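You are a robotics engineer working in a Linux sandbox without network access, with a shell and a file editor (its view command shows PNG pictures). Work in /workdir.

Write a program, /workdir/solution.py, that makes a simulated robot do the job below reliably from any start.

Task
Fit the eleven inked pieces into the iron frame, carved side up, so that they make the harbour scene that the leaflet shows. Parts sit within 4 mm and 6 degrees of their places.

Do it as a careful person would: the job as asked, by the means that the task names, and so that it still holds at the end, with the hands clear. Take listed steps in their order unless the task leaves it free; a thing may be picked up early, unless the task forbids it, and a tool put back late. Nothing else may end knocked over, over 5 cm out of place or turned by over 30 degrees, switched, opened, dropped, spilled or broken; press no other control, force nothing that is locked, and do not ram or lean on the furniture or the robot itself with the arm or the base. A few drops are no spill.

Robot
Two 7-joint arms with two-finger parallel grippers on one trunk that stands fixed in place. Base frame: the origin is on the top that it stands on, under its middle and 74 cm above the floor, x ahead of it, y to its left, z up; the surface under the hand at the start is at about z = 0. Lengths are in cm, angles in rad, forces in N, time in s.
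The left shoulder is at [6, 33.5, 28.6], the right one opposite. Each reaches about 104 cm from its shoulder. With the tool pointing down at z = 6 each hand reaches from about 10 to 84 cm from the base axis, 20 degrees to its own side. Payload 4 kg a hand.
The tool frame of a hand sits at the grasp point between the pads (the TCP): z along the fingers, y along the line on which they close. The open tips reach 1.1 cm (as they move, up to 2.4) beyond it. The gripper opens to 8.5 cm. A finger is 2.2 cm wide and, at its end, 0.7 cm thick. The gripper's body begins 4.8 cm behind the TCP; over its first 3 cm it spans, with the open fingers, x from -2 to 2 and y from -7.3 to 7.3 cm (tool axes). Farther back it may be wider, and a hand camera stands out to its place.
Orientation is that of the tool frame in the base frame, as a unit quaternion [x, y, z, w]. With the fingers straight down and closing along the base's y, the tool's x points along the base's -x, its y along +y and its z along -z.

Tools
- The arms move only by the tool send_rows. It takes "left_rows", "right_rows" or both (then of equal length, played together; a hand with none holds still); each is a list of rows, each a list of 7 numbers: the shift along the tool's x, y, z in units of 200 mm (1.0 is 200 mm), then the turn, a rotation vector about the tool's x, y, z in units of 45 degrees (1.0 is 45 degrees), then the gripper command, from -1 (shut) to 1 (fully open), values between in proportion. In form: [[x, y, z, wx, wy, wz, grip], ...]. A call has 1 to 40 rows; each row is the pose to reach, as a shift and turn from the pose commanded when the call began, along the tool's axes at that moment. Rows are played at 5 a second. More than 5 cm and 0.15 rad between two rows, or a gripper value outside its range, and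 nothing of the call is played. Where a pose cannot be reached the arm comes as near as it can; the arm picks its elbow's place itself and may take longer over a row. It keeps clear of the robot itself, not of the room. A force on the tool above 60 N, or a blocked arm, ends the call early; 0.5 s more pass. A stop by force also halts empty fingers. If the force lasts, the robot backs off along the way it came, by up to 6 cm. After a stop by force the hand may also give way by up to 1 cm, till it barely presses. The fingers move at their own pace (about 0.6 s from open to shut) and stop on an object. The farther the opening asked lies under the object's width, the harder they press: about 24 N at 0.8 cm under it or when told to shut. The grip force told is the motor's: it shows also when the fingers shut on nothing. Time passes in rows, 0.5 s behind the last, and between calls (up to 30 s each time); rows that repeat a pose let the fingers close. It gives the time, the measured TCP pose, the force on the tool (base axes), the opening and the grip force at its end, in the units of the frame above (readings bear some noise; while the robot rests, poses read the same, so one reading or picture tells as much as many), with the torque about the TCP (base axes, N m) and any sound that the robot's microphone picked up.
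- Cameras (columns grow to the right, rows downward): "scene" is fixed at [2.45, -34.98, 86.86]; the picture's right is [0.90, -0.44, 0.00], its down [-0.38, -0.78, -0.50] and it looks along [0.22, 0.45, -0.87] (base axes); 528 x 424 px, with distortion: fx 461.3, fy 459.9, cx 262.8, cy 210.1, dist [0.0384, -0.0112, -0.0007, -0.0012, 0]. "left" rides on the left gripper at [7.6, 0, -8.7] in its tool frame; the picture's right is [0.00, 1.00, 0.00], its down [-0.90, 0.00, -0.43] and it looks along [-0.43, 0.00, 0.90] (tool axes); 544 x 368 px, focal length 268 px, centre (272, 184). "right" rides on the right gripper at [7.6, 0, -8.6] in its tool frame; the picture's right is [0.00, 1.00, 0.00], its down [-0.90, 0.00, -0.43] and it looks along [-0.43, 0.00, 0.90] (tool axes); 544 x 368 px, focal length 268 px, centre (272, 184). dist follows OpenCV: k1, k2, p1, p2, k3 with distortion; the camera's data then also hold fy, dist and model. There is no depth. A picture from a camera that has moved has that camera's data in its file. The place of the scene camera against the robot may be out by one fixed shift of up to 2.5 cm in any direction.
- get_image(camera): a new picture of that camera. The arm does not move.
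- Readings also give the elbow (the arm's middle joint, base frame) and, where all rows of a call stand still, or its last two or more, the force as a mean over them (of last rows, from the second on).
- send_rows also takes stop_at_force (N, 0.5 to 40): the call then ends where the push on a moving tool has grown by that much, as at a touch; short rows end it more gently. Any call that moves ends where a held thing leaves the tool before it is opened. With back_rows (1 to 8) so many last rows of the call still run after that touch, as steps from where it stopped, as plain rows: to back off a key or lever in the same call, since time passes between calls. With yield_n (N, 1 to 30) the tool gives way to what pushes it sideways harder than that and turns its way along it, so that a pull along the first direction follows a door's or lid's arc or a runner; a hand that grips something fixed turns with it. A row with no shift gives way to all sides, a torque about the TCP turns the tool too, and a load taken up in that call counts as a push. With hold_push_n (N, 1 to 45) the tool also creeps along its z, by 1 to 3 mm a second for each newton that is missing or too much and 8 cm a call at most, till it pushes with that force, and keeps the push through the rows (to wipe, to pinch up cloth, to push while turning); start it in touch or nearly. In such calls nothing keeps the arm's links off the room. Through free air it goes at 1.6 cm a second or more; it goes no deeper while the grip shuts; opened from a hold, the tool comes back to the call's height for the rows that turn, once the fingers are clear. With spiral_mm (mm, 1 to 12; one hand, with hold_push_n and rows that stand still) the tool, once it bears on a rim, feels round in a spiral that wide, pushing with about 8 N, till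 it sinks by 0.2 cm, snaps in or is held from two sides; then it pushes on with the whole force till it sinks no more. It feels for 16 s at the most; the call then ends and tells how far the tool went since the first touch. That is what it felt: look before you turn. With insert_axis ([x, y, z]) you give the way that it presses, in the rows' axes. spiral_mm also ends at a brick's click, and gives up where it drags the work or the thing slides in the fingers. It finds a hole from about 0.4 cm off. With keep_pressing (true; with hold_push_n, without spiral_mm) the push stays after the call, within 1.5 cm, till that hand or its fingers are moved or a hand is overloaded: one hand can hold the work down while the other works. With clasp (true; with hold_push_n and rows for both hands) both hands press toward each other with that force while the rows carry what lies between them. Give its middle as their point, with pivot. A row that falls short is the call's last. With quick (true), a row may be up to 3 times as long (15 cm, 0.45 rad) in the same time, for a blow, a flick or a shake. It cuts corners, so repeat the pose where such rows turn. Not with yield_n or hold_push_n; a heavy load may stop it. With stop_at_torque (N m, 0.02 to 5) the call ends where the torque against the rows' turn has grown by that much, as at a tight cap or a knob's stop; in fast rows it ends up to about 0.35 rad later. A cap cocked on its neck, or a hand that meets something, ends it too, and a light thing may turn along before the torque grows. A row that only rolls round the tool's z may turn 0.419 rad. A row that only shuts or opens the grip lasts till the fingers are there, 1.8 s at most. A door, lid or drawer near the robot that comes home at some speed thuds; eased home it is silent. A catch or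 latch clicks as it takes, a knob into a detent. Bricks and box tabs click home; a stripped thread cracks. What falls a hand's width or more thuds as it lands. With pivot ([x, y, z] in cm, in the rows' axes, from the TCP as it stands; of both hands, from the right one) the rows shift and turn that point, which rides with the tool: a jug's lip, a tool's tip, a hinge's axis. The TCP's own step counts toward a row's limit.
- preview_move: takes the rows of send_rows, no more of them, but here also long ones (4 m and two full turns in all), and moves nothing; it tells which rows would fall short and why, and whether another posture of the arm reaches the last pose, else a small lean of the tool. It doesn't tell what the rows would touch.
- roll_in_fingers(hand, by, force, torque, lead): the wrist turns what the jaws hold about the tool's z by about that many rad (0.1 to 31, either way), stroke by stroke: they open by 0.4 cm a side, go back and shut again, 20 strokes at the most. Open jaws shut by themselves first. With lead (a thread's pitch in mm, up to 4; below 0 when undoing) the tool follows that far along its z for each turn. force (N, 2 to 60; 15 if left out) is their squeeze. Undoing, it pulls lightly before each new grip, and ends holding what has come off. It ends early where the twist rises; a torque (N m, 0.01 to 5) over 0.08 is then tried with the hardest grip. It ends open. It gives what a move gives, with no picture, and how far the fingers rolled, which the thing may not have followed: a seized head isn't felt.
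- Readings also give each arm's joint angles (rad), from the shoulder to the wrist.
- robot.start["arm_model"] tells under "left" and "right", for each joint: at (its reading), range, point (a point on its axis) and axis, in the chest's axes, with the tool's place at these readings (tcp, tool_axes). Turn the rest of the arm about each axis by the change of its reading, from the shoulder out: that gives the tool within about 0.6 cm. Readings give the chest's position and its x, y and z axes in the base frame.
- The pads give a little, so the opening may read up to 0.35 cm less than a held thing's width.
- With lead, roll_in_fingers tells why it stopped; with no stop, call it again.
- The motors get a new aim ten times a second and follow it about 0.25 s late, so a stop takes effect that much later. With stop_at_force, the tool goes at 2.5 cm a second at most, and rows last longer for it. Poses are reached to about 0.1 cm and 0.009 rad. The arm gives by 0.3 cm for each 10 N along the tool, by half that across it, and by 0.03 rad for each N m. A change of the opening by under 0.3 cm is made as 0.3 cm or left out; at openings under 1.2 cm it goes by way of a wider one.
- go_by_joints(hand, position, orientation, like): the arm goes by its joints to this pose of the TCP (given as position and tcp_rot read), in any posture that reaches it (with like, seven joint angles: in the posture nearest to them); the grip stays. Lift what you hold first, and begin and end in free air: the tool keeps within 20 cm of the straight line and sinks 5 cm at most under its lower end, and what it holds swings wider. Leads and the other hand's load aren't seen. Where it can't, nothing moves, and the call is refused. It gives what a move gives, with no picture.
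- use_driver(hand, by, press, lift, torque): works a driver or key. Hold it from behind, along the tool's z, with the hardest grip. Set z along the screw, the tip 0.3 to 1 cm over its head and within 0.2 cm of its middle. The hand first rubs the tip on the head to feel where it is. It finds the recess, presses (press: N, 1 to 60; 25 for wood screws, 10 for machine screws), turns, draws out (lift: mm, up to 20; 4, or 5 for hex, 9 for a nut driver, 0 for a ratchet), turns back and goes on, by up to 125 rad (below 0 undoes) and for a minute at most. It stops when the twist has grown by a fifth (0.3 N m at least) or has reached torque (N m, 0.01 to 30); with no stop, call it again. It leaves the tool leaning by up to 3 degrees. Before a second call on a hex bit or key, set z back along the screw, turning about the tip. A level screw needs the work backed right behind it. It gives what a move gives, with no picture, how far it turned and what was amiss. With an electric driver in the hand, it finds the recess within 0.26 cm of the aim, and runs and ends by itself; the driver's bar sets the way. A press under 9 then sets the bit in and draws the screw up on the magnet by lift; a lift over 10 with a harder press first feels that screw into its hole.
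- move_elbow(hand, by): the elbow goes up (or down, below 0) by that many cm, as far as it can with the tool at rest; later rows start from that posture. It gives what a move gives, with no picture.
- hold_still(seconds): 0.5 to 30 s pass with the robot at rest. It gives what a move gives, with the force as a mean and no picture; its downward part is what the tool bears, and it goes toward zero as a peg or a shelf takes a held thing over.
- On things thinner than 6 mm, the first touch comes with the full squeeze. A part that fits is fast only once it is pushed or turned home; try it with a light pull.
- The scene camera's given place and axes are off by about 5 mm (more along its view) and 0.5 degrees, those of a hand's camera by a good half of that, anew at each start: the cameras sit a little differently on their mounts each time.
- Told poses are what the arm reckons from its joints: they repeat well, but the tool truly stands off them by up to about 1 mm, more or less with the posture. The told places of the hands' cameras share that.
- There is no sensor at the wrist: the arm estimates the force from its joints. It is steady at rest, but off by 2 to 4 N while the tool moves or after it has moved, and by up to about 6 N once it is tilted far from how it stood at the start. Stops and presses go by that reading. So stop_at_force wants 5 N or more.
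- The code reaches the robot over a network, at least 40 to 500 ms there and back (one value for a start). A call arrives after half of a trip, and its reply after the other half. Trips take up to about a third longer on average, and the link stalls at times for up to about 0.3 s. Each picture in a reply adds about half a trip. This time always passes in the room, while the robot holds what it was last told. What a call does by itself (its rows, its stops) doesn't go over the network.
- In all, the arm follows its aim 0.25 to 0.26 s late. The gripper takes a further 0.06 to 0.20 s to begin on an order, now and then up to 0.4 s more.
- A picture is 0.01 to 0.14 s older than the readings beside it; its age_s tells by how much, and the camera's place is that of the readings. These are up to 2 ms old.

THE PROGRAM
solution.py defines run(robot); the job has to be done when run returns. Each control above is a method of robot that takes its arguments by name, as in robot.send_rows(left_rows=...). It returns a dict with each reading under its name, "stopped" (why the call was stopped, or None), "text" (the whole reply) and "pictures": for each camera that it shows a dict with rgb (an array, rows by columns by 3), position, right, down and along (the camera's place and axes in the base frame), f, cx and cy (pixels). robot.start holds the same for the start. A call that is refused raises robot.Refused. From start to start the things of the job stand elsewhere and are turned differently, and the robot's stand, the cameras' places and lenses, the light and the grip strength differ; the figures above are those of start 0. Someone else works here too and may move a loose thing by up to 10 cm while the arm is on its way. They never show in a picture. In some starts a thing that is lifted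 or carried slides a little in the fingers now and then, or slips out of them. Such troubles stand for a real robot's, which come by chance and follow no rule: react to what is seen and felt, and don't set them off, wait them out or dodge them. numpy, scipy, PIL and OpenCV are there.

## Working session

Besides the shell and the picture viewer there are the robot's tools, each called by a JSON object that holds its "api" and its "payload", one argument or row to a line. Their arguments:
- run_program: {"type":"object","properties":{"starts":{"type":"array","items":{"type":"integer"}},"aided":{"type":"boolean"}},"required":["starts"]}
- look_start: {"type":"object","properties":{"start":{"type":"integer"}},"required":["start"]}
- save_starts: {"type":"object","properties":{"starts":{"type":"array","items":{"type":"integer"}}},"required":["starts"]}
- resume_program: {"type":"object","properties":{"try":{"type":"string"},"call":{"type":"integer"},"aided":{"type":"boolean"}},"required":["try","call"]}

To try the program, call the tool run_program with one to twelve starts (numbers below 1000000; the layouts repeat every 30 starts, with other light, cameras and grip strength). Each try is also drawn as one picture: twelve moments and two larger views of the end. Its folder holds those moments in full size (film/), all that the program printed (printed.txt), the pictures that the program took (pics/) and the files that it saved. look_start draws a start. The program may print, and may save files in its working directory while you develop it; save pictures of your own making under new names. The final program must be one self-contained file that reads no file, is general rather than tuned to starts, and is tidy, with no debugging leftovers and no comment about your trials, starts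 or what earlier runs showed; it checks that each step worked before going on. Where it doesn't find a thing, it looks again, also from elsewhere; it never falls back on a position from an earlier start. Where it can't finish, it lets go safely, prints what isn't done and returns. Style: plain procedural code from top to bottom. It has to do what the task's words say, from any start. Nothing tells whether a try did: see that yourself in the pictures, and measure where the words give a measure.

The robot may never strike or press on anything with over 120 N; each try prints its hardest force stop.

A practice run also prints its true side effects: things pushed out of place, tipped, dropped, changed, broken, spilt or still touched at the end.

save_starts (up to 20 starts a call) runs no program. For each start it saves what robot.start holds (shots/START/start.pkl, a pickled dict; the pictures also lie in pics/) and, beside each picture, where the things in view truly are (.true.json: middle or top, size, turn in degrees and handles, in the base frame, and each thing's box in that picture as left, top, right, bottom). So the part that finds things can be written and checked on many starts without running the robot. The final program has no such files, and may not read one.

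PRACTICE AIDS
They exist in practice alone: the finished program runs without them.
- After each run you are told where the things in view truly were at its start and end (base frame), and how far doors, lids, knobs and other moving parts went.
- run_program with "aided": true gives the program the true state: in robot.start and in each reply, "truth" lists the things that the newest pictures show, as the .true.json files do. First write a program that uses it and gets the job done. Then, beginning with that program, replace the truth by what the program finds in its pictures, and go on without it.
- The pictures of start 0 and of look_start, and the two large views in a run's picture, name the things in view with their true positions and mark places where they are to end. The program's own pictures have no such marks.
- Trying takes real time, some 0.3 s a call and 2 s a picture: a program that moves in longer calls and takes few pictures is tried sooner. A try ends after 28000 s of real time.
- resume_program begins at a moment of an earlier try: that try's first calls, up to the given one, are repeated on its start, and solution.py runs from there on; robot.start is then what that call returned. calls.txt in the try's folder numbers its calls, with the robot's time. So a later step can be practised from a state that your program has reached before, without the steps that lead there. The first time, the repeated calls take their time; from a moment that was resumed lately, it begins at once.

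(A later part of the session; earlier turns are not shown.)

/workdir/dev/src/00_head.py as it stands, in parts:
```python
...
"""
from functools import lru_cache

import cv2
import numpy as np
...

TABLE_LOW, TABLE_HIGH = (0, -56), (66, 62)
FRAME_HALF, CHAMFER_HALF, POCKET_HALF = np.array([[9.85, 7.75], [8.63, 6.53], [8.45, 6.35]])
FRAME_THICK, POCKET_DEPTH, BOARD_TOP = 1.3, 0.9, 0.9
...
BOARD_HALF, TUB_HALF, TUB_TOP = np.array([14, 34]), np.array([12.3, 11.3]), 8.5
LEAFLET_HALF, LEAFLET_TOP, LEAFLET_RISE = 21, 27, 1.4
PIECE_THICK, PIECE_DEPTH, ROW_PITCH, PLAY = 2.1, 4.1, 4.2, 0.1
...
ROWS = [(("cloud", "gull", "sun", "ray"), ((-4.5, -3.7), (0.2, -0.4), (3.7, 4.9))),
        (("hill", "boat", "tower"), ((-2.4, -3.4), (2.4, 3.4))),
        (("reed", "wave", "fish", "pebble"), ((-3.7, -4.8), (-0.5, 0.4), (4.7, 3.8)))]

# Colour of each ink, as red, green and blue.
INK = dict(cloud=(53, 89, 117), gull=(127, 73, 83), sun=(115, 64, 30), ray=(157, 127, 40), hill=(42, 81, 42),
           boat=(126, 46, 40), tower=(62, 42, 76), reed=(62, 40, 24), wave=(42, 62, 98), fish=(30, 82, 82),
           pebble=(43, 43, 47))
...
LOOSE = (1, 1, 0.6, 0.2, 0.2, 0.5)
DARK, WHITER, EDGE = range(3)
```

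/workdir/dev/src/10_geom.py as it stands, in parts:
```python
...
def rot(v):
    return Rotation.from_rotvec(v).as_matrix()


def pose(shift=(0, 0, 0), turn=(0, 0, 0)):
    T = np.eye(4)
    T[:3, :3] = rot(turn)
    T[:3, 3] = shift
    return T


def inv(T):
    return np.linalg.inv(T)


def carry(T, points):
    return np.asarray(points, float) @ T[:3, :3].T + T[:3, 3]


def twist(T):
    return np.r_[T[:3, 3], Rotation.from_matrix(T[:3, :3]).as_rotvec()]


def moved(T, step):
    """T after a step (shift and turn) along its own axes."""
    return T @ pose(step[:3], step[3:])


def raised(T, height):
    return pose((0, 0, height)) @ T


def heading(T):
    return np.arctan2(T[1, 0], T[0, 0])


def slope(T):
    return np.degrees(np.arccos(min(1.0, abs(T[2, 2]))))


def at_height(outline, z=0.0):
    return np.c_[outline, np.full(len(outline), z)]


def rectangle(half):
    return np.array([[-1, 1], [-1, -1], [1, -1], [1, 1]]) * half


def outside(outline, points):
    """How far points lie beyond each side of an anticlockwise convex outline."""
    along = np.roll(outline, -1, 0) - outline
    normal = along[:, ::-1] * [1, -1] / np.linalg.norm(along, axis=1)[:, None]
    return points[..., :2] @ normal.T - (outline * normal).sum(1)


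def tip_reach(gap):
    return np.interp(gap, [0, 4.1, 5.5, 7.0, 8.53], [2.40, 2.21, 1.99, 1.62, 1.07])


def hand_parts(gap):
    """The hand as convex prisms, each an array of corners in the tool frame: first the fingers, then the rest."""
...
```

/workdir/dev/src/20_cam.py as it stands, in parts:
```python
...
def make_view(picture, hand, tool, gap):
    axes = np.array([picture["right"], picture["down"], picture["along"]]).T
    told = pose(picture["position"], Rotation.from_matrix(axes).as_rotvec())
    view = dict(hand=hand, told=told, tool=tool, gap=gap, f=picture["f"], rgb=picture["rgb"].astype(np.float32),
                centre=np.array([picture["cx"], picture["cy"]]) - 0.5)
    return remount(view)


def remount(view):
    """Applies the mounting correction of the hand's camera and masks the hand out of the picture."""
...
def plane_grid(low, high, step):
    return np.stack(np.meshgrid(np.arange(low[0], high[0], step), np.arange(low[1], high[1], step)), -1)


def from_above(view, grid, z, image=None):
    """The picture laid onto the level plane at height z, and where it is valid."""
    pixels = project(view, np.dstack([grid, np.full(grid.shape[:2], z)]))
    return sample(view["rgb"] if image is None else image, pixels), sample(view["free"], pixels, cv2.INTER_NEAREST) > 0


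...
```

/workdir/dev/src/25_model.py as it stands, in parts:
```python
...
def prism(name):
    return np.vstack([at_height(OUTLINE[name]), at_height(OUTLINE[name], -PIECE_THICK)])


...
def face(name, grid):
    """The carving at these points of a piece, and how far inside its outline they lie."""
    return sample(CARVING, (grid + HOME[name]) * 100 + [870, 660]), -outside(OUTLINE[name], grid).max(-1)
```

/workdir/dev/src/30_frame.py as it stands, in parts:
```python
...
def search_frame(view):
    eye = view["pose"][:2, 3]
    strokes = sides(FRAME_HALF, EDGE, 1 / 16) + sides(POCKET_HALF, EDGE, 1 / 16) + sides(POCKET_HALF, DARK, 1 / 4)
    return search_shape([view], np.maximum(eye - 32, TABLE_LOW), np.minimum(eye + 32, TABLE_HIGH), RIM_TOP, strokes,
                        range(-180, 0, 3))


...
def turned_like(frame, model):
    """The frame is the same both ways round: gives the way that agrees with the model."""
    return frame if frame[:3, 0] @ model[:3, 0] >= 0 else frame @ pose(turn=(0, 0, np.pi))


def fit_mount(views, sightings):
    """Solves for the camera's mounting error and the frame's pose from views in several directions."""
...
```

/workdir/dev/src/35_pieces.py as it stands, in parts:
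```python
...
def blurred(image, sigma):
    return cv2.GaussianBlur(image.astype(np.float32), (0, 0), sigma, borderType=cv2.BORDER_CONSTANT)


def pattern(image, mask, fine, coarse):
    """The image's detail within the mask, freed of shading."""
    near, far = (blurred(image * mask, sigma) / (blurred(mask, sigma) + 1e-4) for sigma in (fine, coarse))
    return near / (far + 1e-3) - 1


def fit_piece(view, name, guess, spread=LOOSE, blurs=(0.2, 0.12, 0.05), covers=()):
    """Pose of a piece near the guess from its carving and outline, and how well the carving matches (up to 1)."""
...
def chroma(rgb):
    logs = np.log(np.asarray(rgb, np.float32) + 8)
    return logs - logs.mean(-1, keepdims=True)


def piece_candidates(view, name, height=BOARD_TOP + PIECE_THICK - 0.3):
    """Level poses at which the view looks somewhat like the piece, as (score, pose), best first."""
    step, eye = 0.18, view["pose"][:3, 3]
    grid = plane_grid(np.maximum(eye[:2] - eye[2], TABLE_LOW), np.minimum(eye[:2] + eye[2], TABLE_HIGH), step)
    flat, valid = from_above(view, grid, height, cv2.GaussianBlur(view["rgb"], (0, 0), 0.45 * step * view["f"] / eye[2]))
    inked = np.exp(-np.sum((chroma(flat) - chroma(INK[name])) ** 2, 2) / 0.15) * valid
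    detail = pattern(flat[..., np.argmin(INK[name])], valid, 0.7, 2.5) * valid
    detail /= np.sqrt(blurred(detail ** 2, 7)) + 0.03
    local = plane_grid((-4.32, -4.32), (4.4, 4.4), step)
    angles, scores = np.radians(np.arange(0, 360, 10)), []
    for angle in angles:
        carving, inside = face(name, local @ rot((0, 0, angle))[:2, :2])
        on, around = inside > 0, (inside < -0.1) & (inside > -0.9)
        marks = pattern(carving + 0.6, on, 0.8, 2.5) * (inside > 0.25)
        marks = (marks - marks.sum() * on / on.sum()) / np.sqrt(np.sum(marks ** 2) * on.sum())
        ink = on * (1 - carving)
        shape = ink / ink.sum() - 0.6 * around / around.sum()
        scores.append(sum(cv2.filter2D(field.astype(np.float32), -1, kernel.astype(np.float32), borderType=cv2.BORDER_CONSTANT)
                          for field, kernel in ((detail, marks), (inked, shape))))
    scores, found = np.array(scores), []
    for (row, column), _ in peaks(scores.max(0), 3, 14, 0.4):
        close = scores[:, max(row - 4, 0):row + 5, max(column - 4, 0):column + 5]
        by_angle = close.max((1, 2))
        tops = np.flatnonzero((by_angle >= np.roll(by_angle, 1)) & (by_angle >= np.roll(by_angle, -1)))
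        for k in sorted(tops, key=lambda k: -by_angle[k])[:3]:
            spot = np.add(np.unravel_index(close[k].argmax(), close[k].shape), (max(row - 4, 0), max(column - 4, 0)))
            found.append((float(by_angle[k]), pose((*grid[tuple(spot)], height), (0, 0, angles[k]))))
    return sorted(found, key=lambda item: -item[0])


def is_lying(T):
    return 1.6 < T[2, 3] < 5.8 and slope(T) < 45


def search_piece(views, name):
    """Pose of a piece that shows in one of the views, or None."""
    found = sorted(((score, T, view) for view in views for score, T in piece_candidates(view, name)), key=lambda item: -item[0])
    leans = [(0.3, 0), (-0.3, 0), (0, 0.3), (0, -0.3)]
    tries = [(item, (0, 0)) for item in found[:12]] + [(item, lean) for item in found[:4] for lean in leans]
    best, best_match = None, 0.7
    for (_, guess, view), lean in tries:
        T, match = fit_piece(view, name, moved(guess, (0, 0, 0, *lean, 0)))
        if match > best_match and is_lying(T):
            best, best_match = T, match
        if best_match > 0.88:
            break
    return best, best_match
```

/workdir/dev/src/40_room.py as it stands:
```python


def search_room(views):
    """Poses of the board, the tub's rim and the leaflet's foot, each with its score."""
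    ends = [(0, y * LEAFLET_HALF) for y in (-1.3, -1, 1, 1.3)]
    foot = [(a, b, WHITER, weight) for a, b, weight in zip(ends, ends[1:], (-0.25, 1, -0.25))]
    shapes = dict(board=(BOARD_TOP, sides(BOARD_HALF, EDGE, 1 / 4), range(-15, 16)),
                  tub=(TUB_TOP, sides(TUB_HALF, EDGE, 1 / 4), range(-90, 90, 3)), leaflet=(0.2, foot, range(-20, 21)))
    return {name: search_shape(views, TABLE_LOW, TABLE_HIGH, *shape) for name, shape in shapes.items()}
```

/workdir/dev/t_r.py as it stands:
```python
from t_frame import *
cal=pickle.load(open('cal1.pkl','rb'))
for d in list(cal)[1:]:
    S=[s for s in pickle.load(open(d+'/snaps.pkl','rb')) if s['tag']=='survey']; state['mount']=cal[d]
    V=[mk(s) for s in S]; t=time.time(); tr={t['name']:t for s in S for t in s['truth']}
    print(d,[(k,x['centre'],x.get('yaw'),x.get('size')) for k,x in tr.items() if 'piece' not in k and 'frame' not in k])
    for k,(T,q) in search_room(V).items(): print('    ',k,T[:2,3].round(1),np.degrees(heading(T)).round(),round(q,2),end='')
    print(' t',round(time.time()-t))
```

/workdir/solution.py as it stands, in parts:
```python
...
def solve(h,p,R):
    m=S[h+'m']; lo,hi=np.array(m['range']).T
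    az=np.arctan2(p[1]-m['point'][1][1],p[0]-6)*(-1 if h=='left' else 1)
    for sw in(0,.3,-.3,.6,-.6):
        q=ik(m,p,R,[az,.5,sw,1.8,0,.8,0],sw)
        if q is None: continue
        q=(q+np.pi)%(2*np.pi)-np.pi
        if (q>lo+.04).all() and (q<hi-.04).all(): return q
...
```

```bash
cd /workdir/dev
python - <<'E'
s=open('src/00_head.py').read()
s=s.replace('TABLE_LOW, TABLE_HIGH = (0, -56), (66, 62)','TABLE_LOW, TABLE_HIGH = (-4, -66), (66, 64)')
s=s.replace('DARK, WHITER, EDGE = range(3)\n','''HELD = (0.5, 0.2, 0.3, 0.05, 0.2, 0.1)
DARK, WHITER, EDGE = range(3)

SIDE = dict(left=1, right=-1)
PARK = dict(left=(32, 42, 26), right=(30, -36, 26))
SHALLOW, DEEP, STAND_OFF = 0.7, 1.2, 5.0
GUARD = 8
''')
s=s.replace('        (("reed", "wave", "fish", "pebble"), ((-3.7, -4.8), (-0.5, 0.4), (4.7, 3.8)))]\n','        (("reed", "wave", "fish", "pebble"), ((-3.7, -4.8), (-0.5, 0.4), (4.7, 3.8)))]\nORDER = [name for names, _ in ROWS for name in names]\n')
s=s.replace('from functools import lru_cache\n','from functools import lru_cache\nfrom itertools import combinations, product\n')
open('src/00_head.py','w').write(s)
s=open('src/10_geom.py').read()
s=s.replace('return Rotation.from_rotvec(v).as_matrix()','return cv2.Rodrigues(np.array(v, float))[0]')
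s=s.replace('def at_height','''def apart(A, B):
    """Distance and angle in degrees between two poses."""
    step = twist(inv(A) @ B)
    return np.linalg.norm(step[:3]), np.degrees(np.linalg.norm(step[3:]))


def pointing_down(position, degrees=0.0):
    """A tool pose with the fingers down. At 0 degrees the camera is on the robot's side of the hand."""
    return pose(position, (0, 0, np.radians(degrees))) @ np.diag([-1.0, 1, -1, 1])


def at_height''')
s+='''

def fill(corners, count=6):
    """Points all over a convex body."""
    return np.vstack([np.linspace(a, b, count) for a, b in combinations(corners, 2)])


@lru_cache
def hand_points(gap):
    return np.vstack([fill(part) for part in hand_parts(gap)])
'''
open('src/10_geom.py','w').write(s)
s=open('src/35_pieces.py').read()
a=s.index('def piece_candidates'); b=s.index('    scores, found = np.array')
s=s[:a]+'''@lru_cache(maxsize=None)
def piece_kernels(name, angle, step):
    """What a turned piece looks like from above: its carving, and its ink against its surroundings."""
    local = plane_grid((-24 * step,) * 2, (24.5 * step,) * 2, step)
    carving, inside = face(name, local @ rot((0, 0, angle))[:2, :2])
    on, around = inside > 0, (inside < -0.1) & (inside > -0.9)
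    marks = pattern(carving + 0.6, on, 0.8, 2.5) * (inside > 0.25)
    ink = on * (1 - carving)
    return ((marks - marks.sum() * on / on.sum()) / np.sqrt(np.sum(marks ** 2) * on.sum()),
            ink / ink.sum() - 0.6 * around / around.sum())


def piece_candidates(view, name, height=BOARD_TOP + PIECE_THICK - 0.3):
    """Level poses at which the view looks somewhat like the piece, as (score, pose)."""
    step, eye = 0.18, view["pose"][:3, 3]
    middle = eye[:2] + 0.7 * eye[2] * view["pose"][:2, 2]
    grid = plane_grid(np.maximum(middle - 0.85 * eye[2], TABLE_LOW), np.minimum(middle + 0.85 * eye[2], TABLE_HIGH), step)
    flat, valid = from_above(view, grid, height, cv2.GaussianBlur(view["rgb"], (0, 0), 0.45 * step * view["f"] / eye[2]))
    inked = np.exp(-np.sum((chroma(flat) - chroma(INK[name])) ** 2, 2) / 0.15) * valid
    detail = pattern(flat[..., np.argmin(INK[name])], valid, 0.7, 2.5) * valid
    detail /= np.sqrt(blurred(detail ** 2, 7)) + 0.03
    angles = np.radians(np.arange(0, 360, 10))
    scores = [sum(map(correlate, (detail, inked), piece_kernels(name, angle, step))) for angle in angles]
'''+s[b:]
s=s.replace('    return sorted(found, key=lambda item: -item[0])\n','    return found\n')
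s=s.replace('''    """Pose of a piece that shows in one of the views, or None."""''','''    """Pose of a piece that shows in one of the views, or None."""''').replace('    return best, best_match\n','    return best\n')
open('src/35_pieces.py','w').write(s)
E
cat >> src/40_room.py <<'E'


def clearance(points, skip=()):
    """The least room between the points and the table, what stands on it and the robot's trunk and feet."""
    def over(T, outline, spare=0.0):
        local = carry(inv(T), points)
        return np.maximum(outside(outline, local).max(1), local[:, 2]) - spare

    room = state["room"]
    rooms = [points[:, 2]]
    for x, y, radius, top in ((0, 0, 5.5, 90), (4, 0, 5, 19), (6, 33.5, 5.7, 36), (6, -33.5, 5.7, 36)):
        rooms.append(np.maximum(np.hypot(points[:, 0] - x, points[:, 1] - y) - radius, points[:, 2] - top))
    if "board" in room:
        rooms.append(over(room["board"], rectangle(BOARD_HALF)))
    if "tub" in room:
        rooms += [over(room["tub"], rectangle(TUB_HALF), 0.6), over(raised(room["tub"], 3), rectangle(TUB_HALF - 3))]
    if "leaflet" in room:
        x, y, z = carry(inv(room["leaflet"]), points).T
        rooms.append(np.max([(z - LEAFLET_RISE * x) / np.hypot(1, LEAFLET_RISE), abs(y) - LEAFLET_HALF, z - LEAFLET_TOP], 0) - 0.6)
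    if state["frame"] and "frame" not in skip:
        frame = state["frame"]["right"]
        in_pocket = -outside(rectangle(POCKET_HALF), carry(inv(frame), points)).max(1)
        rooms += [np.maximum(over(frame, rectangle(FRAME_HALF)), in_pocket), over(raised(frame, -POCKET_DEPTH), rectangle(FRAME_HALF))]
    rooms += [over(T, OUTLINE[name]) for name, T in state["pieces"].items() if name not in skip]
    return np.min(rooms)
E
cat > src/50_arms.py <<'E'


# ---------------------------------------------------------------- the arms

def read(hand, what):
    return np.array(state["reading"][f"{hand}_{what}"], float)


def tool(hand):
    return pose(read(hand, "position"), Rotation.from_quat(read(hand, "tcp_rot")).as_rotvec())


def look(hand):
    picture = state["robot"].get_image(camera=hand)["pictures"][hand]
    return make_view(picture, hand, tool(hand), float(read(hand, "finger_gap")))


def forward(hand, angles):
    """The tool's pose at these joint angles, with a point on each joint's axis and the axes."""
    model = state["model"][hand]
    R, shift, points, axes = np.eye(3), np.array(state["reading"]["chest position"], float), [], []
    for point, axis, angle in zip(model["point"], model["axis"], angles - model["at"]):
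        points.append(R @ point + shift)
        axes.append(R @ axis)
        R = R @ rot(axis * angle)
        shift = points[-1] - R @ point
    T = np.eye(4)
    T[:3, :3], T[:3, 3] = R @ model["tool_axes"].T, R @ model["tcp"] + shift
    return T, np.array(points), np.array(axes)


def posture(hand, T, like=None):
    """Joint angles that reach T with the elbow up and room to spare at each joint, or None."""
    model = state["model"][hand]
    bearing = -SIDE[hand] * np.arctan2(T[1, 3] - model["point"][1][1], T[0, 3] - model["point"][1][0])
    starts = [[bearing, 0.5, swing, 1.8, 0, 0.8, 0] for swing in (0, 0.4, -0.4)] if like is None else [like]
    for start in starts:
        angles = np.array(start, float)
        for _ in range(40):
            now, points, axes = forward(hand, angles)
            error = np.r_[(T[:3, 3] - now[:3, 3]) / 30, now[:3, :3] @ twist(inv(now) @ T)[3:], start[2] - angles[2]]
            if np.abs(error).max() < 1e-3:
                angles = (angles + np.pi) % (2 * np.pi) - np.pi
                if np.all((angles > model["range"][:, 0] + 0.08) & (angles < model["range"][:, 1] - 0.08)) and angles[3] > 0.35:
                    return angles
                break
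            change = np.vstack([np.cross(axes, now[:3, 3] - points).T / 30, axes.T, np.eye(7)[2]])
            step = np.linalg.solve(change.T @ change + 1e-4 * np.eye(7), change.T @ error)
            angles += step * min(1, 0.5 / np.abs(step).max())
    return None


def note_reply(hand, reply, target):
    """Keeps the readings and the commanded pose. Tells whether the hand got to the target."""
    state["reading"] = reply
    distance, angle = apart(tool(hand), target)
    arrived = not reply["stopped"] and distance < 0.3 and angle < 1.5
    state["aim"][hand] = target if arrived else tool(hand)
    return arrived


def rows_to(hand, targets, pace):
    rows, start = [], np.zeros(6)
    for target in targets:
        end = twist(inv(state["aim"][hand]) @ target)
        count = int(max(np.linalg.norm((end - start)[:3]) / pace, np.linalg.norm((end - start)[3:]) / 0.1)) + 1
        rows += [[*(row[:3] / 20), *(row[3:] / (np.pi / 4)), state["grip"][hand]] for row in np.linspace(start, end, count + 1)[1:]]
        start = end
    return {f"{hand}_rows": [[float(value) for value in row] for row in rows]}


def glide(hand, *targets, pace=1.5, guard=None):
    """Moves the tool in straight lines, by so many cm a row. With a guard it stops at that force."""
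    options = {} if guard is None else dict(stop_at_force=guard)
    return note_reply(hand, state["robot"].send_rows(**rows_to(hand, targets, pace), **options), targets[-1])


def in_reach(hand, target):
    return "every row is in reach" in state["robot"].preview_move(**rows_to(hand, [target], 1.5))["text"]


def set_gap(hand, gap):
    """Drives the fingers toward this opening and gives the one that they come to."""
    grip = float(np.clip(gap / 4.25 - 1, -1, 1))
    if abs(grip - state["grip"][hand]) > 0.01:
        state["grip"][hand] = grip
        glide(hand, state["aim"][hand], state["aim"][hand])
    return float(read(hand, "finger_gap"))


def travel(hand, target, load=None):
    """Takes the hand to the target by its joints, as low as is clear. A load is (name, pose in the tool)."""
    points, skip = hand_points(round(float(read(hand, "finger_gap")), 1)), ()
    if load:
        points, skip = np.vstack([points, carry(load[1], fill(prism(load[0])))]), load[:1]
    start, angles, ending = state["aim"][hand], read(hand, "joint angles"), posture(hand, target)
    if ending is None:
        return False
    for height in (0, 8, 10, 13, 17, 22):
        first, last = (raised(T, max(0, height - T[2, 3])) for T in (start, target))
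        ends = posture(hand, first, angles) if height > start[2, 3] else angles, posture(hand, last, ending)
        if ends[0] is None or ends[1] is None:
            continue
        path = np.linspace(*ends, int(np.abs(ends[1] - ends[0]).max() / 0.12) + 6)
        if min(clearance(carry(forward(hand, q)[0], points), skip) for q in path) < 1.2:
            continue
        if height > start[2, 3] and not glide(hand, first):
            return False
        try:
            reply = state["robot"].go_by_joints(hand=hand, position=last[:3, 3].tolist(), like=ends[1].tolist(),
                                                orientation=Rotation.from_matrix(last[:3, :3]).as_quat().tolist())
        except state["robot"].Refused:
            continue
        return note_reply(hand, reply, last) and (height <= target[2, 3] or glide(hand, target))
    return False


def park(hand):
    rest = pointing_down(PARK[hand], 90 * SIDE[hand])
    return apart(tool(hand), rest)[0] < 1 or travel(hand, rest)


def bring(hand, target):
    """Takes an empty hand to the target, after the other one has made way."""
    return park("left" if hand == "right" else "right") and travel(hand, target)
E
cat > src/60_survey.py <<'E'


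# ---------------------------------------------------------------- looking around

def sweep(hand, shift=0):
    """Views of this hand's half of the table, taken from the middle outward."""
    views = []
    for share, x in zip((0, 1 / 3, 2 / 3), (35, 29, 35)):
        if bring(hand, pointing_down((x + shift, share * PARK[hand][1], 26), 90 * SIDE[hand])):
            views.append(look(hand))
    park(hand)
    return views + [look(hand)]


def over_frame(hand, frame, degrees, height):
    """Brings the hand's camera over the frame from that direction and gives its view, or None."""
    for lean in (0, 12, -12):
        target = pointing_down(frame[:3, 3], degrees * SIDE[hand]) @ pose(turn=(0, np.radians(lean), 0))
        if bring(hand, moved(target, (-1, 0, -height, 0, 0, 0))):
            return look(hand)
    return None


def calibrate(hand, rough):
    """Measures the camera's mounting error on the frame, and the frame as this arm reckons it."""
    views, sightings = [], []
    for degrees in (70, 160, 250, 320):
        view = over_frame(hand, rough, degrees, 15)
        T, score = search_frame(view) if view else (None, 0)
        if score > 0.55 and apart(T, rough)[0] < 4:
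            views.append(view)
            sightings.append(turned_like(T, rough))
    if len(views) < 3:
        return False
    frame, _ = fit_mount(views, sightings)
    views += filter(None, [over_frame(hand, frame, degrees, 7) for degrees in (270, 90)])
    frame, agreement = fit_mount(views, [frame] * len(views))
    if agreement < 0.55:
        state["mount"][hand] = np.zeros(6)
        return False
    state["frame"][hand] = frame
    return True


def survey():
    """Finds the frame, the things around it and the pieces. Tells whether the work can begin."""
    views = []
    for shift in (0, -4, 4):
        views += sweep("left", shift) + sweep("right", shift)
        state["room"] = {name: T for name, (T, score) in search_room(views).items() if score > 0.4}
        rough, score = max(map(search_frame, views), key=lambda found: found[1])
        if score > 0.6 and len(state["room"]) == 3 or shift > 0:
            break
    if score < 0.5 or "board" not in state["room"]:
        return False
    if not all(calibrate(hand, rough) or calibrate(hand, rough) for hand in ("right", "left")):
        return False
    views = [remount(view) for view in views]
    state["room"].update((name, T) for name, (T, score) in search_room(views).items() if score > 0.4)
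    for name in ORDER:
        note_piece(name, search_piece(views, name))
    return True


def note_piece(name, T):
    """Keeps where a piece was seen, or forgets it if it wasn't. Tells which."""
    state["pieces"].pop(name, None)
    if T is not None:
        state["pieces"][name] = T
    return T is not None


def see_piece(view, name):
    """Looks for a piece where it was, then in the whole view."""
    if name in state["pieces"]:
        T, match = fit_piece(view, name, state["pieces"][name])
        if match > 0.8 and is_lying(T):
            return note_piece(name, T)
    return note_piece(name, search_piece([view], name))


def look_for(name, hand):
    """Looks for a lost piece from higher up, then all over the table."""
    set_gap(hand, 8.5)
    here = state["aim"][hand]
    if bring(hand, pointing_down((*np.clip(here[:2, 3], (28, -36), (40, 42)), 22), np.degrees(heading(here)) + 180)):
        if see_piece(look(hand), name):
            return True
    for shift, other in product((0, -6), sorted(SIDE, key=lambda side: side != hand)):
        if note_piece(name, search_piece(sweep(other, shift), name)):
            return True
    return False
E
cat > src/70_plan.py <<'E'


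# ---------------------------------------------------------------- choosing grasps

def home(hand, name):
    return state["frame"][hand] @ pose((*HOME[name], PIECE_THICK - POCKET_DEPTH))


def back(T, distance=STAND_OFF):
    return moved(T, (0, 0, -distance, 0, 0, 0))


def holds(name):
    """Ways to take a piece, as dicts. Only a shallow, upright hold on the parallel sides can put it in place."""
    left_top, left_bottom, right_bottom, right_top = OUTLINE[name][:, 0]
    middle = OUTLINE[name][:, 0].mean()
    slants = np.arctan(np.array([left_top - left_bottom, right_top - right_bottom]) / PIECE_DEPTH)
    across = (right_top + right_bottom - left_top - left_bottom) / 2 + 1.1 * np.ptp(slants)
    found = []
    for turn, width in ((0, PIECE_DEPTH), (180, PIECE_DEPTH), (90, across), (270, across)):
        upright = pointing_down((middle, 0, 0), turn - (np.degrees(slants.mean()) if turn % 180 else 0))
        ways = [(DEEP, lean, tilt) for lean in (0, 12, -12, 24, -24, 36, 48) for tilt in (0, 12, -12)]
        for depth, lean, tilt in ways + ([] if turn % 180 else [(SHALLOW, 0, 0), (SHALLOW - 0.25, 0, 0)]):
            tips = moved(upright, (0, 0, depth, 0, 0, 0)) @ pose(turn=(np.radians(tilt), 0, 0)) @ pose(turn=(0, np.radians(lean), 0))
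            direct = depth < DEEP
            cost = 4 * (SHALLOW - depth) if direct else 10 + 2 * bool(turn % 180) + abs(lean - 3) / 12 + abs(tilt) / 4
            found.append(dict(key=(turn, depth, lean, tilt), tool=back(tips, tip_reach(width)), width=width, direct=direct,
                              cost=cost, gap=round(width + (1.4 if direct else 1.6), 1)))
    return found


def room_for(hold, name, T):
    """The least room around the hand as it comes down on the piece at T and shuts."""
    grasp = T @ hold["tool"]
    points = [carry(back(grasp, distance), hand_points(hold["gap"])) for distance in (0, 2, STAND_OFF)]
    return clearance(np.vstack(points + [carry(grasp, hand_points(round(hold["width"], 1)))]), (name,))


def postures(hand, grasp):
    """Joint angles at a grasp, if the arm also reaches the poses above it and behind it; else None."""
    angles = posture(hand, back(grasp))
    if angles is None or any(posture(hand, T, angles) is None for T in (grasp, raised(grasp, 2))):
        return None
    return angles


def best_grasp(name, T, shunned=(), direct=None):
    """The cheapest (hand, hold) for the piece at T, or None."""
    options = []
    for hold in holds(name):
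        if direct in (None, hold["direct"]) and slope(T @ hold["tool"]) < 50:
            room = room_for(hold, name, T)
            if room > 0.08:
                options.append((hold["cost"] + 6 * max(0.0, 0.6 - room), hold))
    best, best_cost = None, np.inf
    for cost, hold in sorted(options, key=lambda option: option[0]):
        for hand in SIDE:
            if cost >= best_cost or (hand, hold["key"]) in shunned:
                continue
            angles = postures(hand, T @ hold["tool"])
            if angles is None:
                continue
            effort = 0.2 * np.abs(angles - read(hand, "joint angles")).max() + 4 * max(0.0, abs(angles[3] - 1.6) - 0.7)
            if hold["direct"]:
                placing = home(hand, name) @ hold["tool"]
                there = postures(hand, placing)
                if there is None or clearance(carry(placing, hand_points(hold["gap"])), ("frame", *ORDER)) < 0.5:
                    continue
                effort += 0.5 * np.abs(there - angles).max() + 4 * max(0.0, abs(there[3] - 1.6) - 0.7)
            if cost + effort < best_cost:
                best, best_cost = (hand, hold), cost + effort
    return best


def resting_places(hand, name, load):
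    """Poses on the open board where the held piece can be left and then taken for fitting, the nearest first."""
    now = tool(hand) @ load
    spots = carry(state["room"]["board"], at_height(plane_grid(4 - BOARD_HALF, BOARD_HALF - 3.9, 2).reshape(-1, 2), PIECE_THICK))
    disc = at_height(np.array([(r * np.cos(a), r * np.sin(a)) for r in (0, 2.5, 4.8) for a in np.arange(0, 6.28, 0.4)]), -1.2)
    spots = [spot for spot in spots if clearance(spot + disc, (name,)) > 0.85]
    hold = dict(tool=inv(load), width=float(read(hand, "finger_gap")), gap=round(float(read(hand, "finger_gap")) + 1.2, 1))
    towards = (now[:3, 3] + state["frame"][hand][:3, 3]) / 2
    for spot in sorted(spots, key=lambda spot: np.linalg.norm(spot - towards)):
        for turn in (0, 45, -45, 90, -90, 135, -135, 180):
            T = pose(spot, (0, 0, heading(now) + np.radians(turn)))
            if room_for(hold, name, T) > 0.15 and postures(hand, T @ hold["tool"]) is not None:
                if best_grasp(name, T, direct=True):
                    yield T
                    break
E
cat > src/80_act.py <<'E'


# ---------------------------------------------------------------- handling a piece

def holding(hand):
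    """Whether something keeps the fingers apart."""
    return read(hand, "finger_gap") > 4.25 * (state["grip"][hand] + 1) + 0.3


def levelled(T):
    return pose(T[:3, 3], (0, 0, heading(T))) if slope(T) < 2.5 else T


def let_go(hand, wider=1.0):
    set_gap(hand, read(hand, "finger_gap") + wider)
    glide(hand, back(state["aim"][hand], 2), back(state["aim"][hand], STAND_OFF + 1))


def pick(hand, name, hold):
    """Takes the piece from the stand-off. Gives its pose in the tool, or None."""
    grasp = levelled(state["pieces"][name]) @ hold["tool"]
    if not (glide(hand, back(grasp, 2.5)) and glide(hand, grasp, pace=0.5, guard=GUARD)):
        glide(hand, back(state["aim"][hand], 3), back(grasp))
        return None
    load = inv(tool(hand)) @ levelled(state["pieces"][name])
    gap = set_gap(hand, hold["width"] - 1.3)
    if abs(gap - hold["width"]) > 0.7:
        set_gap(hand, hold["gap"])
        glide(hand, back(grasp))
        return None
    glide(hand, raised(grasp, 0.4), raised(grasp, 1.5), back(raised(grasp, 1.5), 3.5), pace=1.0)
    return load if holding(hand) else None


def see_load(view, name, load):
    """Pose of the held piece in the tool, or None if it doesn't show near the given one."""
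    for turn in (0, 0.35, -0.35):
        T, match = fit_piece(view, name, view["tool"] @ pose(turn=(0, 0, 0)) @ moved(load, (0, 0, 0, 0, turn, 0)), HELD)
        if match > 0.8:
            return inv(view["tool"]) @ T
    return None


def set_down(hand, name, load):
    """Leaves the held piece lying flat on the open board."""
    seen = see_load(look(hand), name, load)
    load = load if seen is None else seen
    for _, T in zip(range(6), resting_places(hand, name, load)):
        arrived = travel(hand, raised(T, 4.5) @ inv(load), (name, load))
        if not holding(hand):
            return
        if arrived:
            seen = see_load(look(hand), name, load)
            load = load if seen is None or apart(seen, load)[1] > 20 else seen
            glide(hand, raised(T, 1.5) @ inv(load))
            glide(hand, raised(T, 0.03) @ inv(load), pace=0.3, guard=GUARD)
            note_piece(name, T)
            break
    else:
        low = np.min(carry(tool(hand) @ load, prism(name))[:, 2])
        glide(hand, raised(state["aim"][hand], -low), pace=0.6, guard=GUARD)
        note_piece(name, tool(hand) @ load)
    let_go(hand)


def is_seated(hand, name, T, slack=0.35):
    off = inv(home(hand, name)) @ T
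    return np.hypot(*off[:2, 3]) < slack and abs(off[2, 3]) < 0.25 and slope(off) < 4 and abs(heading(off)) < 0.08


def entry_shift(hand, name):
    """How far from its place, along the frame's axes, a piece comes down so as to miss those already there."""
    offs = {other: carry(inv(state["frame"][hand]) @ state["pieces"][other], at_height(OUTLINE[other]))[:, :2]
            - OUTLINE[other] - HOME[other] for other in state["seated"]}
    right = max([0] + [off[:, 0].max() for other, off in offs.items() if HOME[other][1] == HOME[name][1]])
    down = min([0] + [off[:, 1].min() for other, off in offs.items() if HOME[other][1] > HOME[name][1]])
    return np.array([0.35 + right, -0.25 + down, 0])


def place(hand, name, load):
    """Puts the held piece in its place. Tells whether it was let go there; if not, it may still be held."""
    hover = moved(home(hand, name), (*entry_shift(hand, name)[:2], 4, 0, 0, 0))
    if not travel(hand, hover @ inv(load), (name, load)) or not holding(hand):
        return False
    view = look(hand)
    load = see_load(view, name, load)
    if load is None:
        return False
    covers = [(name, view["tool"] @ load)] + [(other, T) for other, T in state["pieces"].items() if other != name]
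    frame, agreement = fit_frame(view, state["frame"][hand], covers)
    if agreement > 0.6:
        state["frame"][hand] = frame
    tips = carry(inv(load), [(x, y, tip_reach(PIECE_DEPTH)) for x in (-1.1, 1.1) for y in (-2.8, 2.8)])
    depth = -tips[:, 2].min()
    if depth > SHALLOW + 0.35:
        return False
    target = moved(home(hand, name), (-0.02, 0.02, 0, 0, 0, 0))
    shift = entry_shift(hand, name)
    over_rim = max(POCKET_DEPTH + 0.2, depth + 0.25)
    release = 0.1 if HOME[name][1] > 0 and name not in ROWS[1][0] and not set(state["seated"]) - set(ROWS[0][0]) else depth + 0.15

    def at(sideways, height):
        return moved(target, (*sideways[:2], height, 0, 0, 0)) @ inv(load)

    if not glide(hand, at(shift, 3.0)):
        return False
    if not glide(hand, at(shift, over_rim), at((0, 0), over_rim), at((0, 0), release), pace=0.25, guard=GUARD):
        if holding(hand):
            glide(hand, raised(state["aim"][hand], 4))
        return False
    note_piece(name, home(hand, name))
    let_go(hand, 0.7)
    return True


def fit_in(name):
    """Brings a piece from wherever it lies to its place. Tells whether it is seen to sit there."""
    hand, shunned = "right", set()
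    for _ in range(16):
        if name not in state["pieces"] and not look_for(name, hand):
            return False
        known = state["pieces"][name]
        choice = best_grasp(name, levelled(known), shunned)
        if choice is None:
            return False
        hand, hold = choice
        if not bring(hand, back(levelled(known) @ hold["tool"])):
            shunned.add((hand, hold["key"]))
            continue
        set_gap(hand, hold["gap"])
        if not see_piece(look(hand), name):
            continue
        T = levelled(state["pieces"][name])
        distance, angle = apart(known, T)
        if distance > 1.5 or angle > 12:
            shunned.clear()
            continue
        if room_for(hold, name, T) < 0.05 or not in_reach(hand, T @ hold["tool"]):
            shunned.add((hand, hold["key"]))
            continue
        load = pick(hand, name, hold)
        if load is None:
            continue
        shunned.clear()
        if not (hold["direct"] and place(hand, name, load)) and holding(hand):
            set_down(hand, name, load)
        if see_piece(look(hand), name) and is_seated(hand, name, state["pieces"][name]):
            return True
    return False


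def check_scene():
    """Looks at the whole frame and gives the pieces that sit in their places."""
    good = set()
    for degrees in (150, 240, 60):
        view = over_frame("right", state["frame"]["right"], degrees, 12)
        for name in ORDER if view else ():
            T, match = fit_piece(view, name, home("right", name))
            if match > 0.8 and is_seated("right", name, T):
                good.add(name)
        if len(good) == len(ORDER):
            break
    return [name for name in ORDER if name in good]


def run(robot):
    start = robot.start
    state.update(robot=robot, reading=start, room={}, frame={}, pieces={}, seated=[], grip=dict.fromkeys(SIDE, 1.0),
                 mount={hand: np.zeros(6) for hand in SIDE},
                 model={hand: {key: np.array(start["arm_model"][hand][key], float)
                               for key in ("at", "range", "point", "axis", "tcp", "tool_axes")} for hand in SIDE})
    state["aim"] = {hand: tool(hand) for hand in SIDE}
    if not survey():
        print("Not done: the frame was not found.")
        return
    for name in ORDER:
        if fit_in(name):
            state["seated"].append(name)
    state["seated"] = check_scene()
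    for hand in SIDE:
        park(hand)
    missing = [name for name in ORDER if name not in state["seated"]]
    print("Not done: these pieces are not in place: " + ", ".join(missing) if missing else "All pieces are in place.")
E
cat > dev_tail.py <<'E'


# ======== development logging (not part of the final program)
import pickle, time, traceback
np.set_printoptions(precision=2, suppress=True, linewidth=200)
_L = dict(f=None, snaps=[], truth={}, depth=0)
def _log(*a):
    print('%6.1f' % state.get('reading', {}).get('t', 0), '  ' * _L['depth'], *a, file=_L['f'], flush=True)
def _fmt(x):
    if isinstance(x, np.ndarray) and x.shape == (4, 4): return '<%.2f %.2f %.2f h%.1f s%.1f>' % (*x[:3, 3], np.degrees(heading(x)), slope(x))
    if isinstance(x, dict): return str(x['key']) if 'key' in x else 'view' if 'rgb' in x else '{' + ' '.join(k + _fmt(v) for k, v in x.items()) + '}'
    if isinstance(x, (tuple, list)): return '(' + ' '.join(map(_fmt, x)) + ')' if len(x) < 5 else '[%d]' % len(x)
    if isinstance(x, (float, np.floating)): return '%.2f' % x
    return str(x)
def _wrap(n, pre=False, only=None):
    f = globals()[n]
    def g(*a, **k):
        if pre: _log(n, *map(_fmt, a))
        _L['depth'] += pre
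        try: r = f(*a, **k)
        finally: _L['depth'] -= pre
        if only is None or only(r): _log(n, *([] if pre else map(_fmt, a)), '->', _fmt(r), _extra(n, a, r))
        return r
    globals()[n] = g
def _true(name):
    t = _L['truth'].get(name + ' piece')
    return t and (t['centre'], t['yaw'], t['tilt'])
def _extra(n, a, r):
    if n == 'see_piece' and r:
        T = state['pieces'][a[1]]; o = inv(home(a[0]['hand'], a[1])) @ T
        return '%s true %s' % (_fmt(T), _true(a[1])) + (' OFF ' + _fmt(o) if apart(o, np.eye(4))[0] < 3 else '')
    if n == 'see_load' and r is not None: return 'delta %s mid %s true %s' % (_fmt(inv(a[2]) @ r), carry(a[0]['tool'] @ r, [0, 0, -1.05]), _true(a[1]))
    if n == 'calibrate': return '%s %s %s' % (state['mount'][a[0]][:3], np.degrees(state['mount'][a[0]][3:]), _fmt(state['frame'].get(a[0])))
    if n == 'survey': return _fmt(state['room']) + _fmt(state['pieces'])
    return ''
for _n in ('fit_in', 'place', 'pick', 'set_down', 'look_for', 'survey', 'check_scene') + tuple(n for n in ('nudge', 'turn_over', 'press_home', 'refind_frame') if n in globals()): _wrap(_n, True)
for _n in ('see_piece', 'see_load', 'calibrate', 'best_grasp', 'search_room'): _wrap(_n)
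for _n in ('travel', 'glide', 'in_reach'): _wrap(_n, only=lambda r: not r)
_ff = fit_frame
def fit_frame(v, g, *a, **k):
    r = _ff(v, g, *a, **k); _log('fit_frame', _fmt(inv(g) @ r[0]), '%.2f' % r[1]); return r
class _Proxy:
    def __init__(s, r): s.r = r; s.start = r.start; s.Refused = r.Refused; s.n = 0
    def __getattr__(s, n):
        def call(**k):
            s.n += 1
            try: r = getattr(s.r, n)(**k)
            except s.Refused as e: _log('REFUSED', n, str(e)[:150]); raise
            for t in r.get('truth') or []: _L['truth'][t['name']] = t
            if r.get('stopped'): _log('STOP call', s.n, n, r['stopped'][:160])
            if n == 'preview_move' and 'every row' not in r['text']: _log('PREVIEW', r['text'][:300])
            for line in r.get('text', '').split('\n'):
                if 'sound' in line.lower() or 'thud' in line.lower(): _log('SOUND', line[:150])
            if n == 'get_image':
                h = k['camera']; _log('#%d picture %d %s' % (s.n, len(_L['snaps']), h))
                _L['snaps'].append(dict(tag='', hand=h, pic=r['pictures'][h], truth=r.get('truth'), read={a: b for a, b in state['reading'].items() if a not in ('pictures', 'truth', 'arm_model')},
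                                        state=pickle.dumps({a: b for a, b in state.items() if a not in ('robot', 'reading')})))
            return r
        return call
_run = run
def run(robot):
    _L['f'] = open('log.txt', 'w'); t = time.process_time()
    try: _run(_Proxy(robot))
    except Exception: print(traceback.format_exc()[-700:]); _log(traceback.format_exc())
    finally:
        _log('cpu', time.process_time() - t); pickle.dump(_L['snaps'], open('snaps.pkl', 'wb'))
E
cat > build.sh <<'E'
cd /workdir/dev; if [ "$1" = final ]; then cat src/*.py > ../solution.py; else cat src/*.py dev_tail.py > ../solution.py; fi; python -c "import ast;ast.parse(open('../solution.py').read())"; wc -l ../solution.py
E
sh build.sh
cat > t_plan.py <<'E'
from t_frame import *
import json
def setup(s):
    st=pickle.load(open(f'../shots/{s}/start.pkl','rb')); tr={}
    for f in glob.glob(f'../shots/{s}/pics/*.true.json'):
        j=json.load(open(f)); j=j if isinstance(j,list) else [v for v in j.values() if isinstance(v,list)][0]
        tr.update({t['name']:t for t in j})
    state.update(reading=st,room={},frame={},pieces={},seated=[],model={h:{k:np.array(st['arm_model'][h][k],float) for k in("at","range","point","axis","tcp","tool_axes")} for h in SIDE})
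    P=lambda t,z,a=0:pose((*t['centre'][:2],z),(0,0,np.radians(t['yaw']+a)))
    B=state['room']['board']=P(tr['puzzle work board'],.9,90)
    state['room']['tub']=P(tr['washing tub'],8.5) if 'washing tub' in tr else pose((B[0,3]+9.5,B[1,3]-50,8.5),(0,0,np.pi/2))
    state['room']['leaflet']=P(tr['puzzle block leaflet'],.2,90)@pose((-9.5,0,0))
    state['frame']=dict.fromkeys(SIDE,P(tr['iron frame'],2.2))
    for n in ORDER:
        t=tr.get(n+' piece')
        if not t: continue
        o=outside(rectangle(BOARD_HALF),carry(inv(B),t['centre'])).argmax(); d=B[:3,:3]@[(-1,0,0),(0,-1,0),(1,0,0),(0,1,0)][o]
        state['pieces'][n]=moved(pose(t['centre'],np.cross([0,0,1],d)*np.radians(t['tilt']))@pose(turn=(0,0,np.radians(t['yaw']))),[0,0,1.05,0,0,0])
if __name__=='__main__':
  for s in range(30):
    setup(s); t=time.time(); o=[]; hs=''
    for n in ORDER:
        if n not in state['pieces']: hs+='?'; continue
        T=state['pieces'][n]; c=best_grasp(n,T); hs+=c[0][0] if c else '!'
        if not c or not c[1]['direct']: o.append(f"{n}{T[:2,3].round()} {c and (c[0][0],c[1]['key'],round(float(room_for(c[1],n,T)),1))}")
        state['pieces'][n]=home('right',n)
    print(s,hs,*o,round(time.time()-t))
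E
python t_plan.py
```

```text
1140 ../solution.py
0 rrllrrrrllr 9
1 lr?lrrlrlll gull[10. 24.] ('r', (0, 1.2, 24, 0), 0.5) hill[21. 41.] ('r', (180, 1.2, 12, 0), 0.7) 8
2 rlllrrrrlrr fish[ 27. -38.] ('r', (0, 1.2, 12, 0), 0.6) 8
3 rr?llrlrlll hill[28. 41.] ('l', (180, 1.2, -12, 0), 0.7) boat[ 46. -19.] ('r', (90, 1.2, 0, 0), 0.7) 7
4 rl?lrrrrllr fish[ 22. -34.] ('l', (0, 1.2, -12, 0), 0.7) 7
5 lrrlrrrrlll 9
6 rrrlrrrrlll 8
7 rrlrrlrrlll 8
8 rrrlrrlrlll 8
9 rr?lrrlrlrl boat[ 45. -34.] ('r', (90, 1.2, 0, 0), 0.7) fish[ 30. -38.] ('r', (180, 1.2, 0, -12), 0.4) 7
10 rrrllrlrllr hill[28. 36.] ('l', (180, 1.2, -12, 0), 0.7) boat[ 44. -24.] ('r', (270, 1.2, 0, 0), 0.7) 8
11 lrllrrlrlll sun[12. -3.] ('l', (0, 1.2, -12, 0), 0.7) boat[ 42. -24.] ('r', (270, 1.2, 0, 0), 0.7) 8
12 lrlllrrrlll gull[22. 24.] ('r', (0, 1.2, 12, 0), 0.3) hill[25. 39.] ('l', (180, 1.2, -24, 0), 0.5) boat[ 42. -18.] ('r', (270, 1.2, 0, 0), 0.7) 9
13 rrrrrrlrllr sun[10.  4.] ('r', (270, 1.2, -24, 0), 0.5) fish[ 15. -27.] ('l', (90, 1.2, -12, 0), 0.7) 8
14 rrllrrrrlll ray[52. 30.] ('l', (0, 1.2, -24, 0), 0.5) hill[23. 28.] ('r', (180, 1.2, -12, 0), 0.6) 8
15 lrlrrrlrlll fish[ 21. -30.] ('l', (180, 1.2, -12, 0), 0.8) 8
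16 rrllrrlrlll 8
17 rrrllllrlll gull[22. 26.] ('r', (180, 1.2, 12, 0), 0.3) hill[28. 36.] ('l', (180, 1.2, -12, 0), 0.7) fish[ 28. -26.] ('l', (0, 1.2, 24, 0), 0.3) 9
18 rrllrrlllll sun[10. -4.] ('l', (90, 1.2, -24, 0), 0.2) fish[ 22. -30.] ('l', (90, 1.2, -12, 0), 0.6) 8
19 lrllrrlrlll sun[12. -6.] ('l', (180, 1.2, -12, 0), 0.7) fish[ 13. -24.] ('l', (180, 1.2, -12, 0), 0.7) 8
20 rrrlrlrrllr gull[12. 24.] ('r', (180, 1.2, -12, 0), 0.7) sun[14.  7.] ('r', (180, 1.2, 12, 0), 0.7) hill[17. 36.] ('r', (0, 1.2, -24, 0), 0.8) 8
21 rrlllrlrlll gull[17. 23.] ('r', (180, 1.2, 12, 0), 0.6) hill[28. 35.] ('l', (180, 1.2, 12, 0), 0.7) wave[33. 46.] ('l', (180, 1.2, 0, 0), 0.7) pebble[34. 13.] ('l', (180, 1.2, 0, 0), 0.9) 8
22 rrrlrrlrl?l 7
23 lrllrrlrlll gull[14. 26.] ('r', (0, 1.2, -12, 0), 0.7) sun[17. -6.] ('l', (0, 1.2, -12, 0), 0.7) boat[ 33. -23.] ('r', (270, 1.2, 0, 0), 0.8) 8
24 lr!lrrlrllr gull[12. 26.] ('r', (180, 1.2, -12, 0), 0.7) sun[10.  0.] None ray[30. 40.] ('l', (0, 1.2, 12, 0), 0.7) hill[17. 34.] ('r', (180, 1.2, -12, 12), 0.3) 8
25 lrlrrrrrllr sun[ 27. -20.] ('l', (0, 1.2, 0, 0), 0.9) ray[30. 25.] ('r', (180, 1.2, 0, 0), 0.9) hill[17. 23.] ('r', (0, 1.2, -12, 0), 0.6) boat[ 32. -33.] ('r', (90, 1.2, 12, 0), 0.7) 8
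26 rrllrrlrllr hill[23. 37.] ('r', (180, 1.2, 12, 0), 0.6) 8
27 lr?lrrrllll fish[ 17. -26.] ('l', (180, 1.2, 24, 0), 0.5) 6
28 lrlrrrrrllr fish[ 30. -42.] ('l', (180, 1.2, 24, 0), 0.2) 7
29 rrllrrlrlll 8
```

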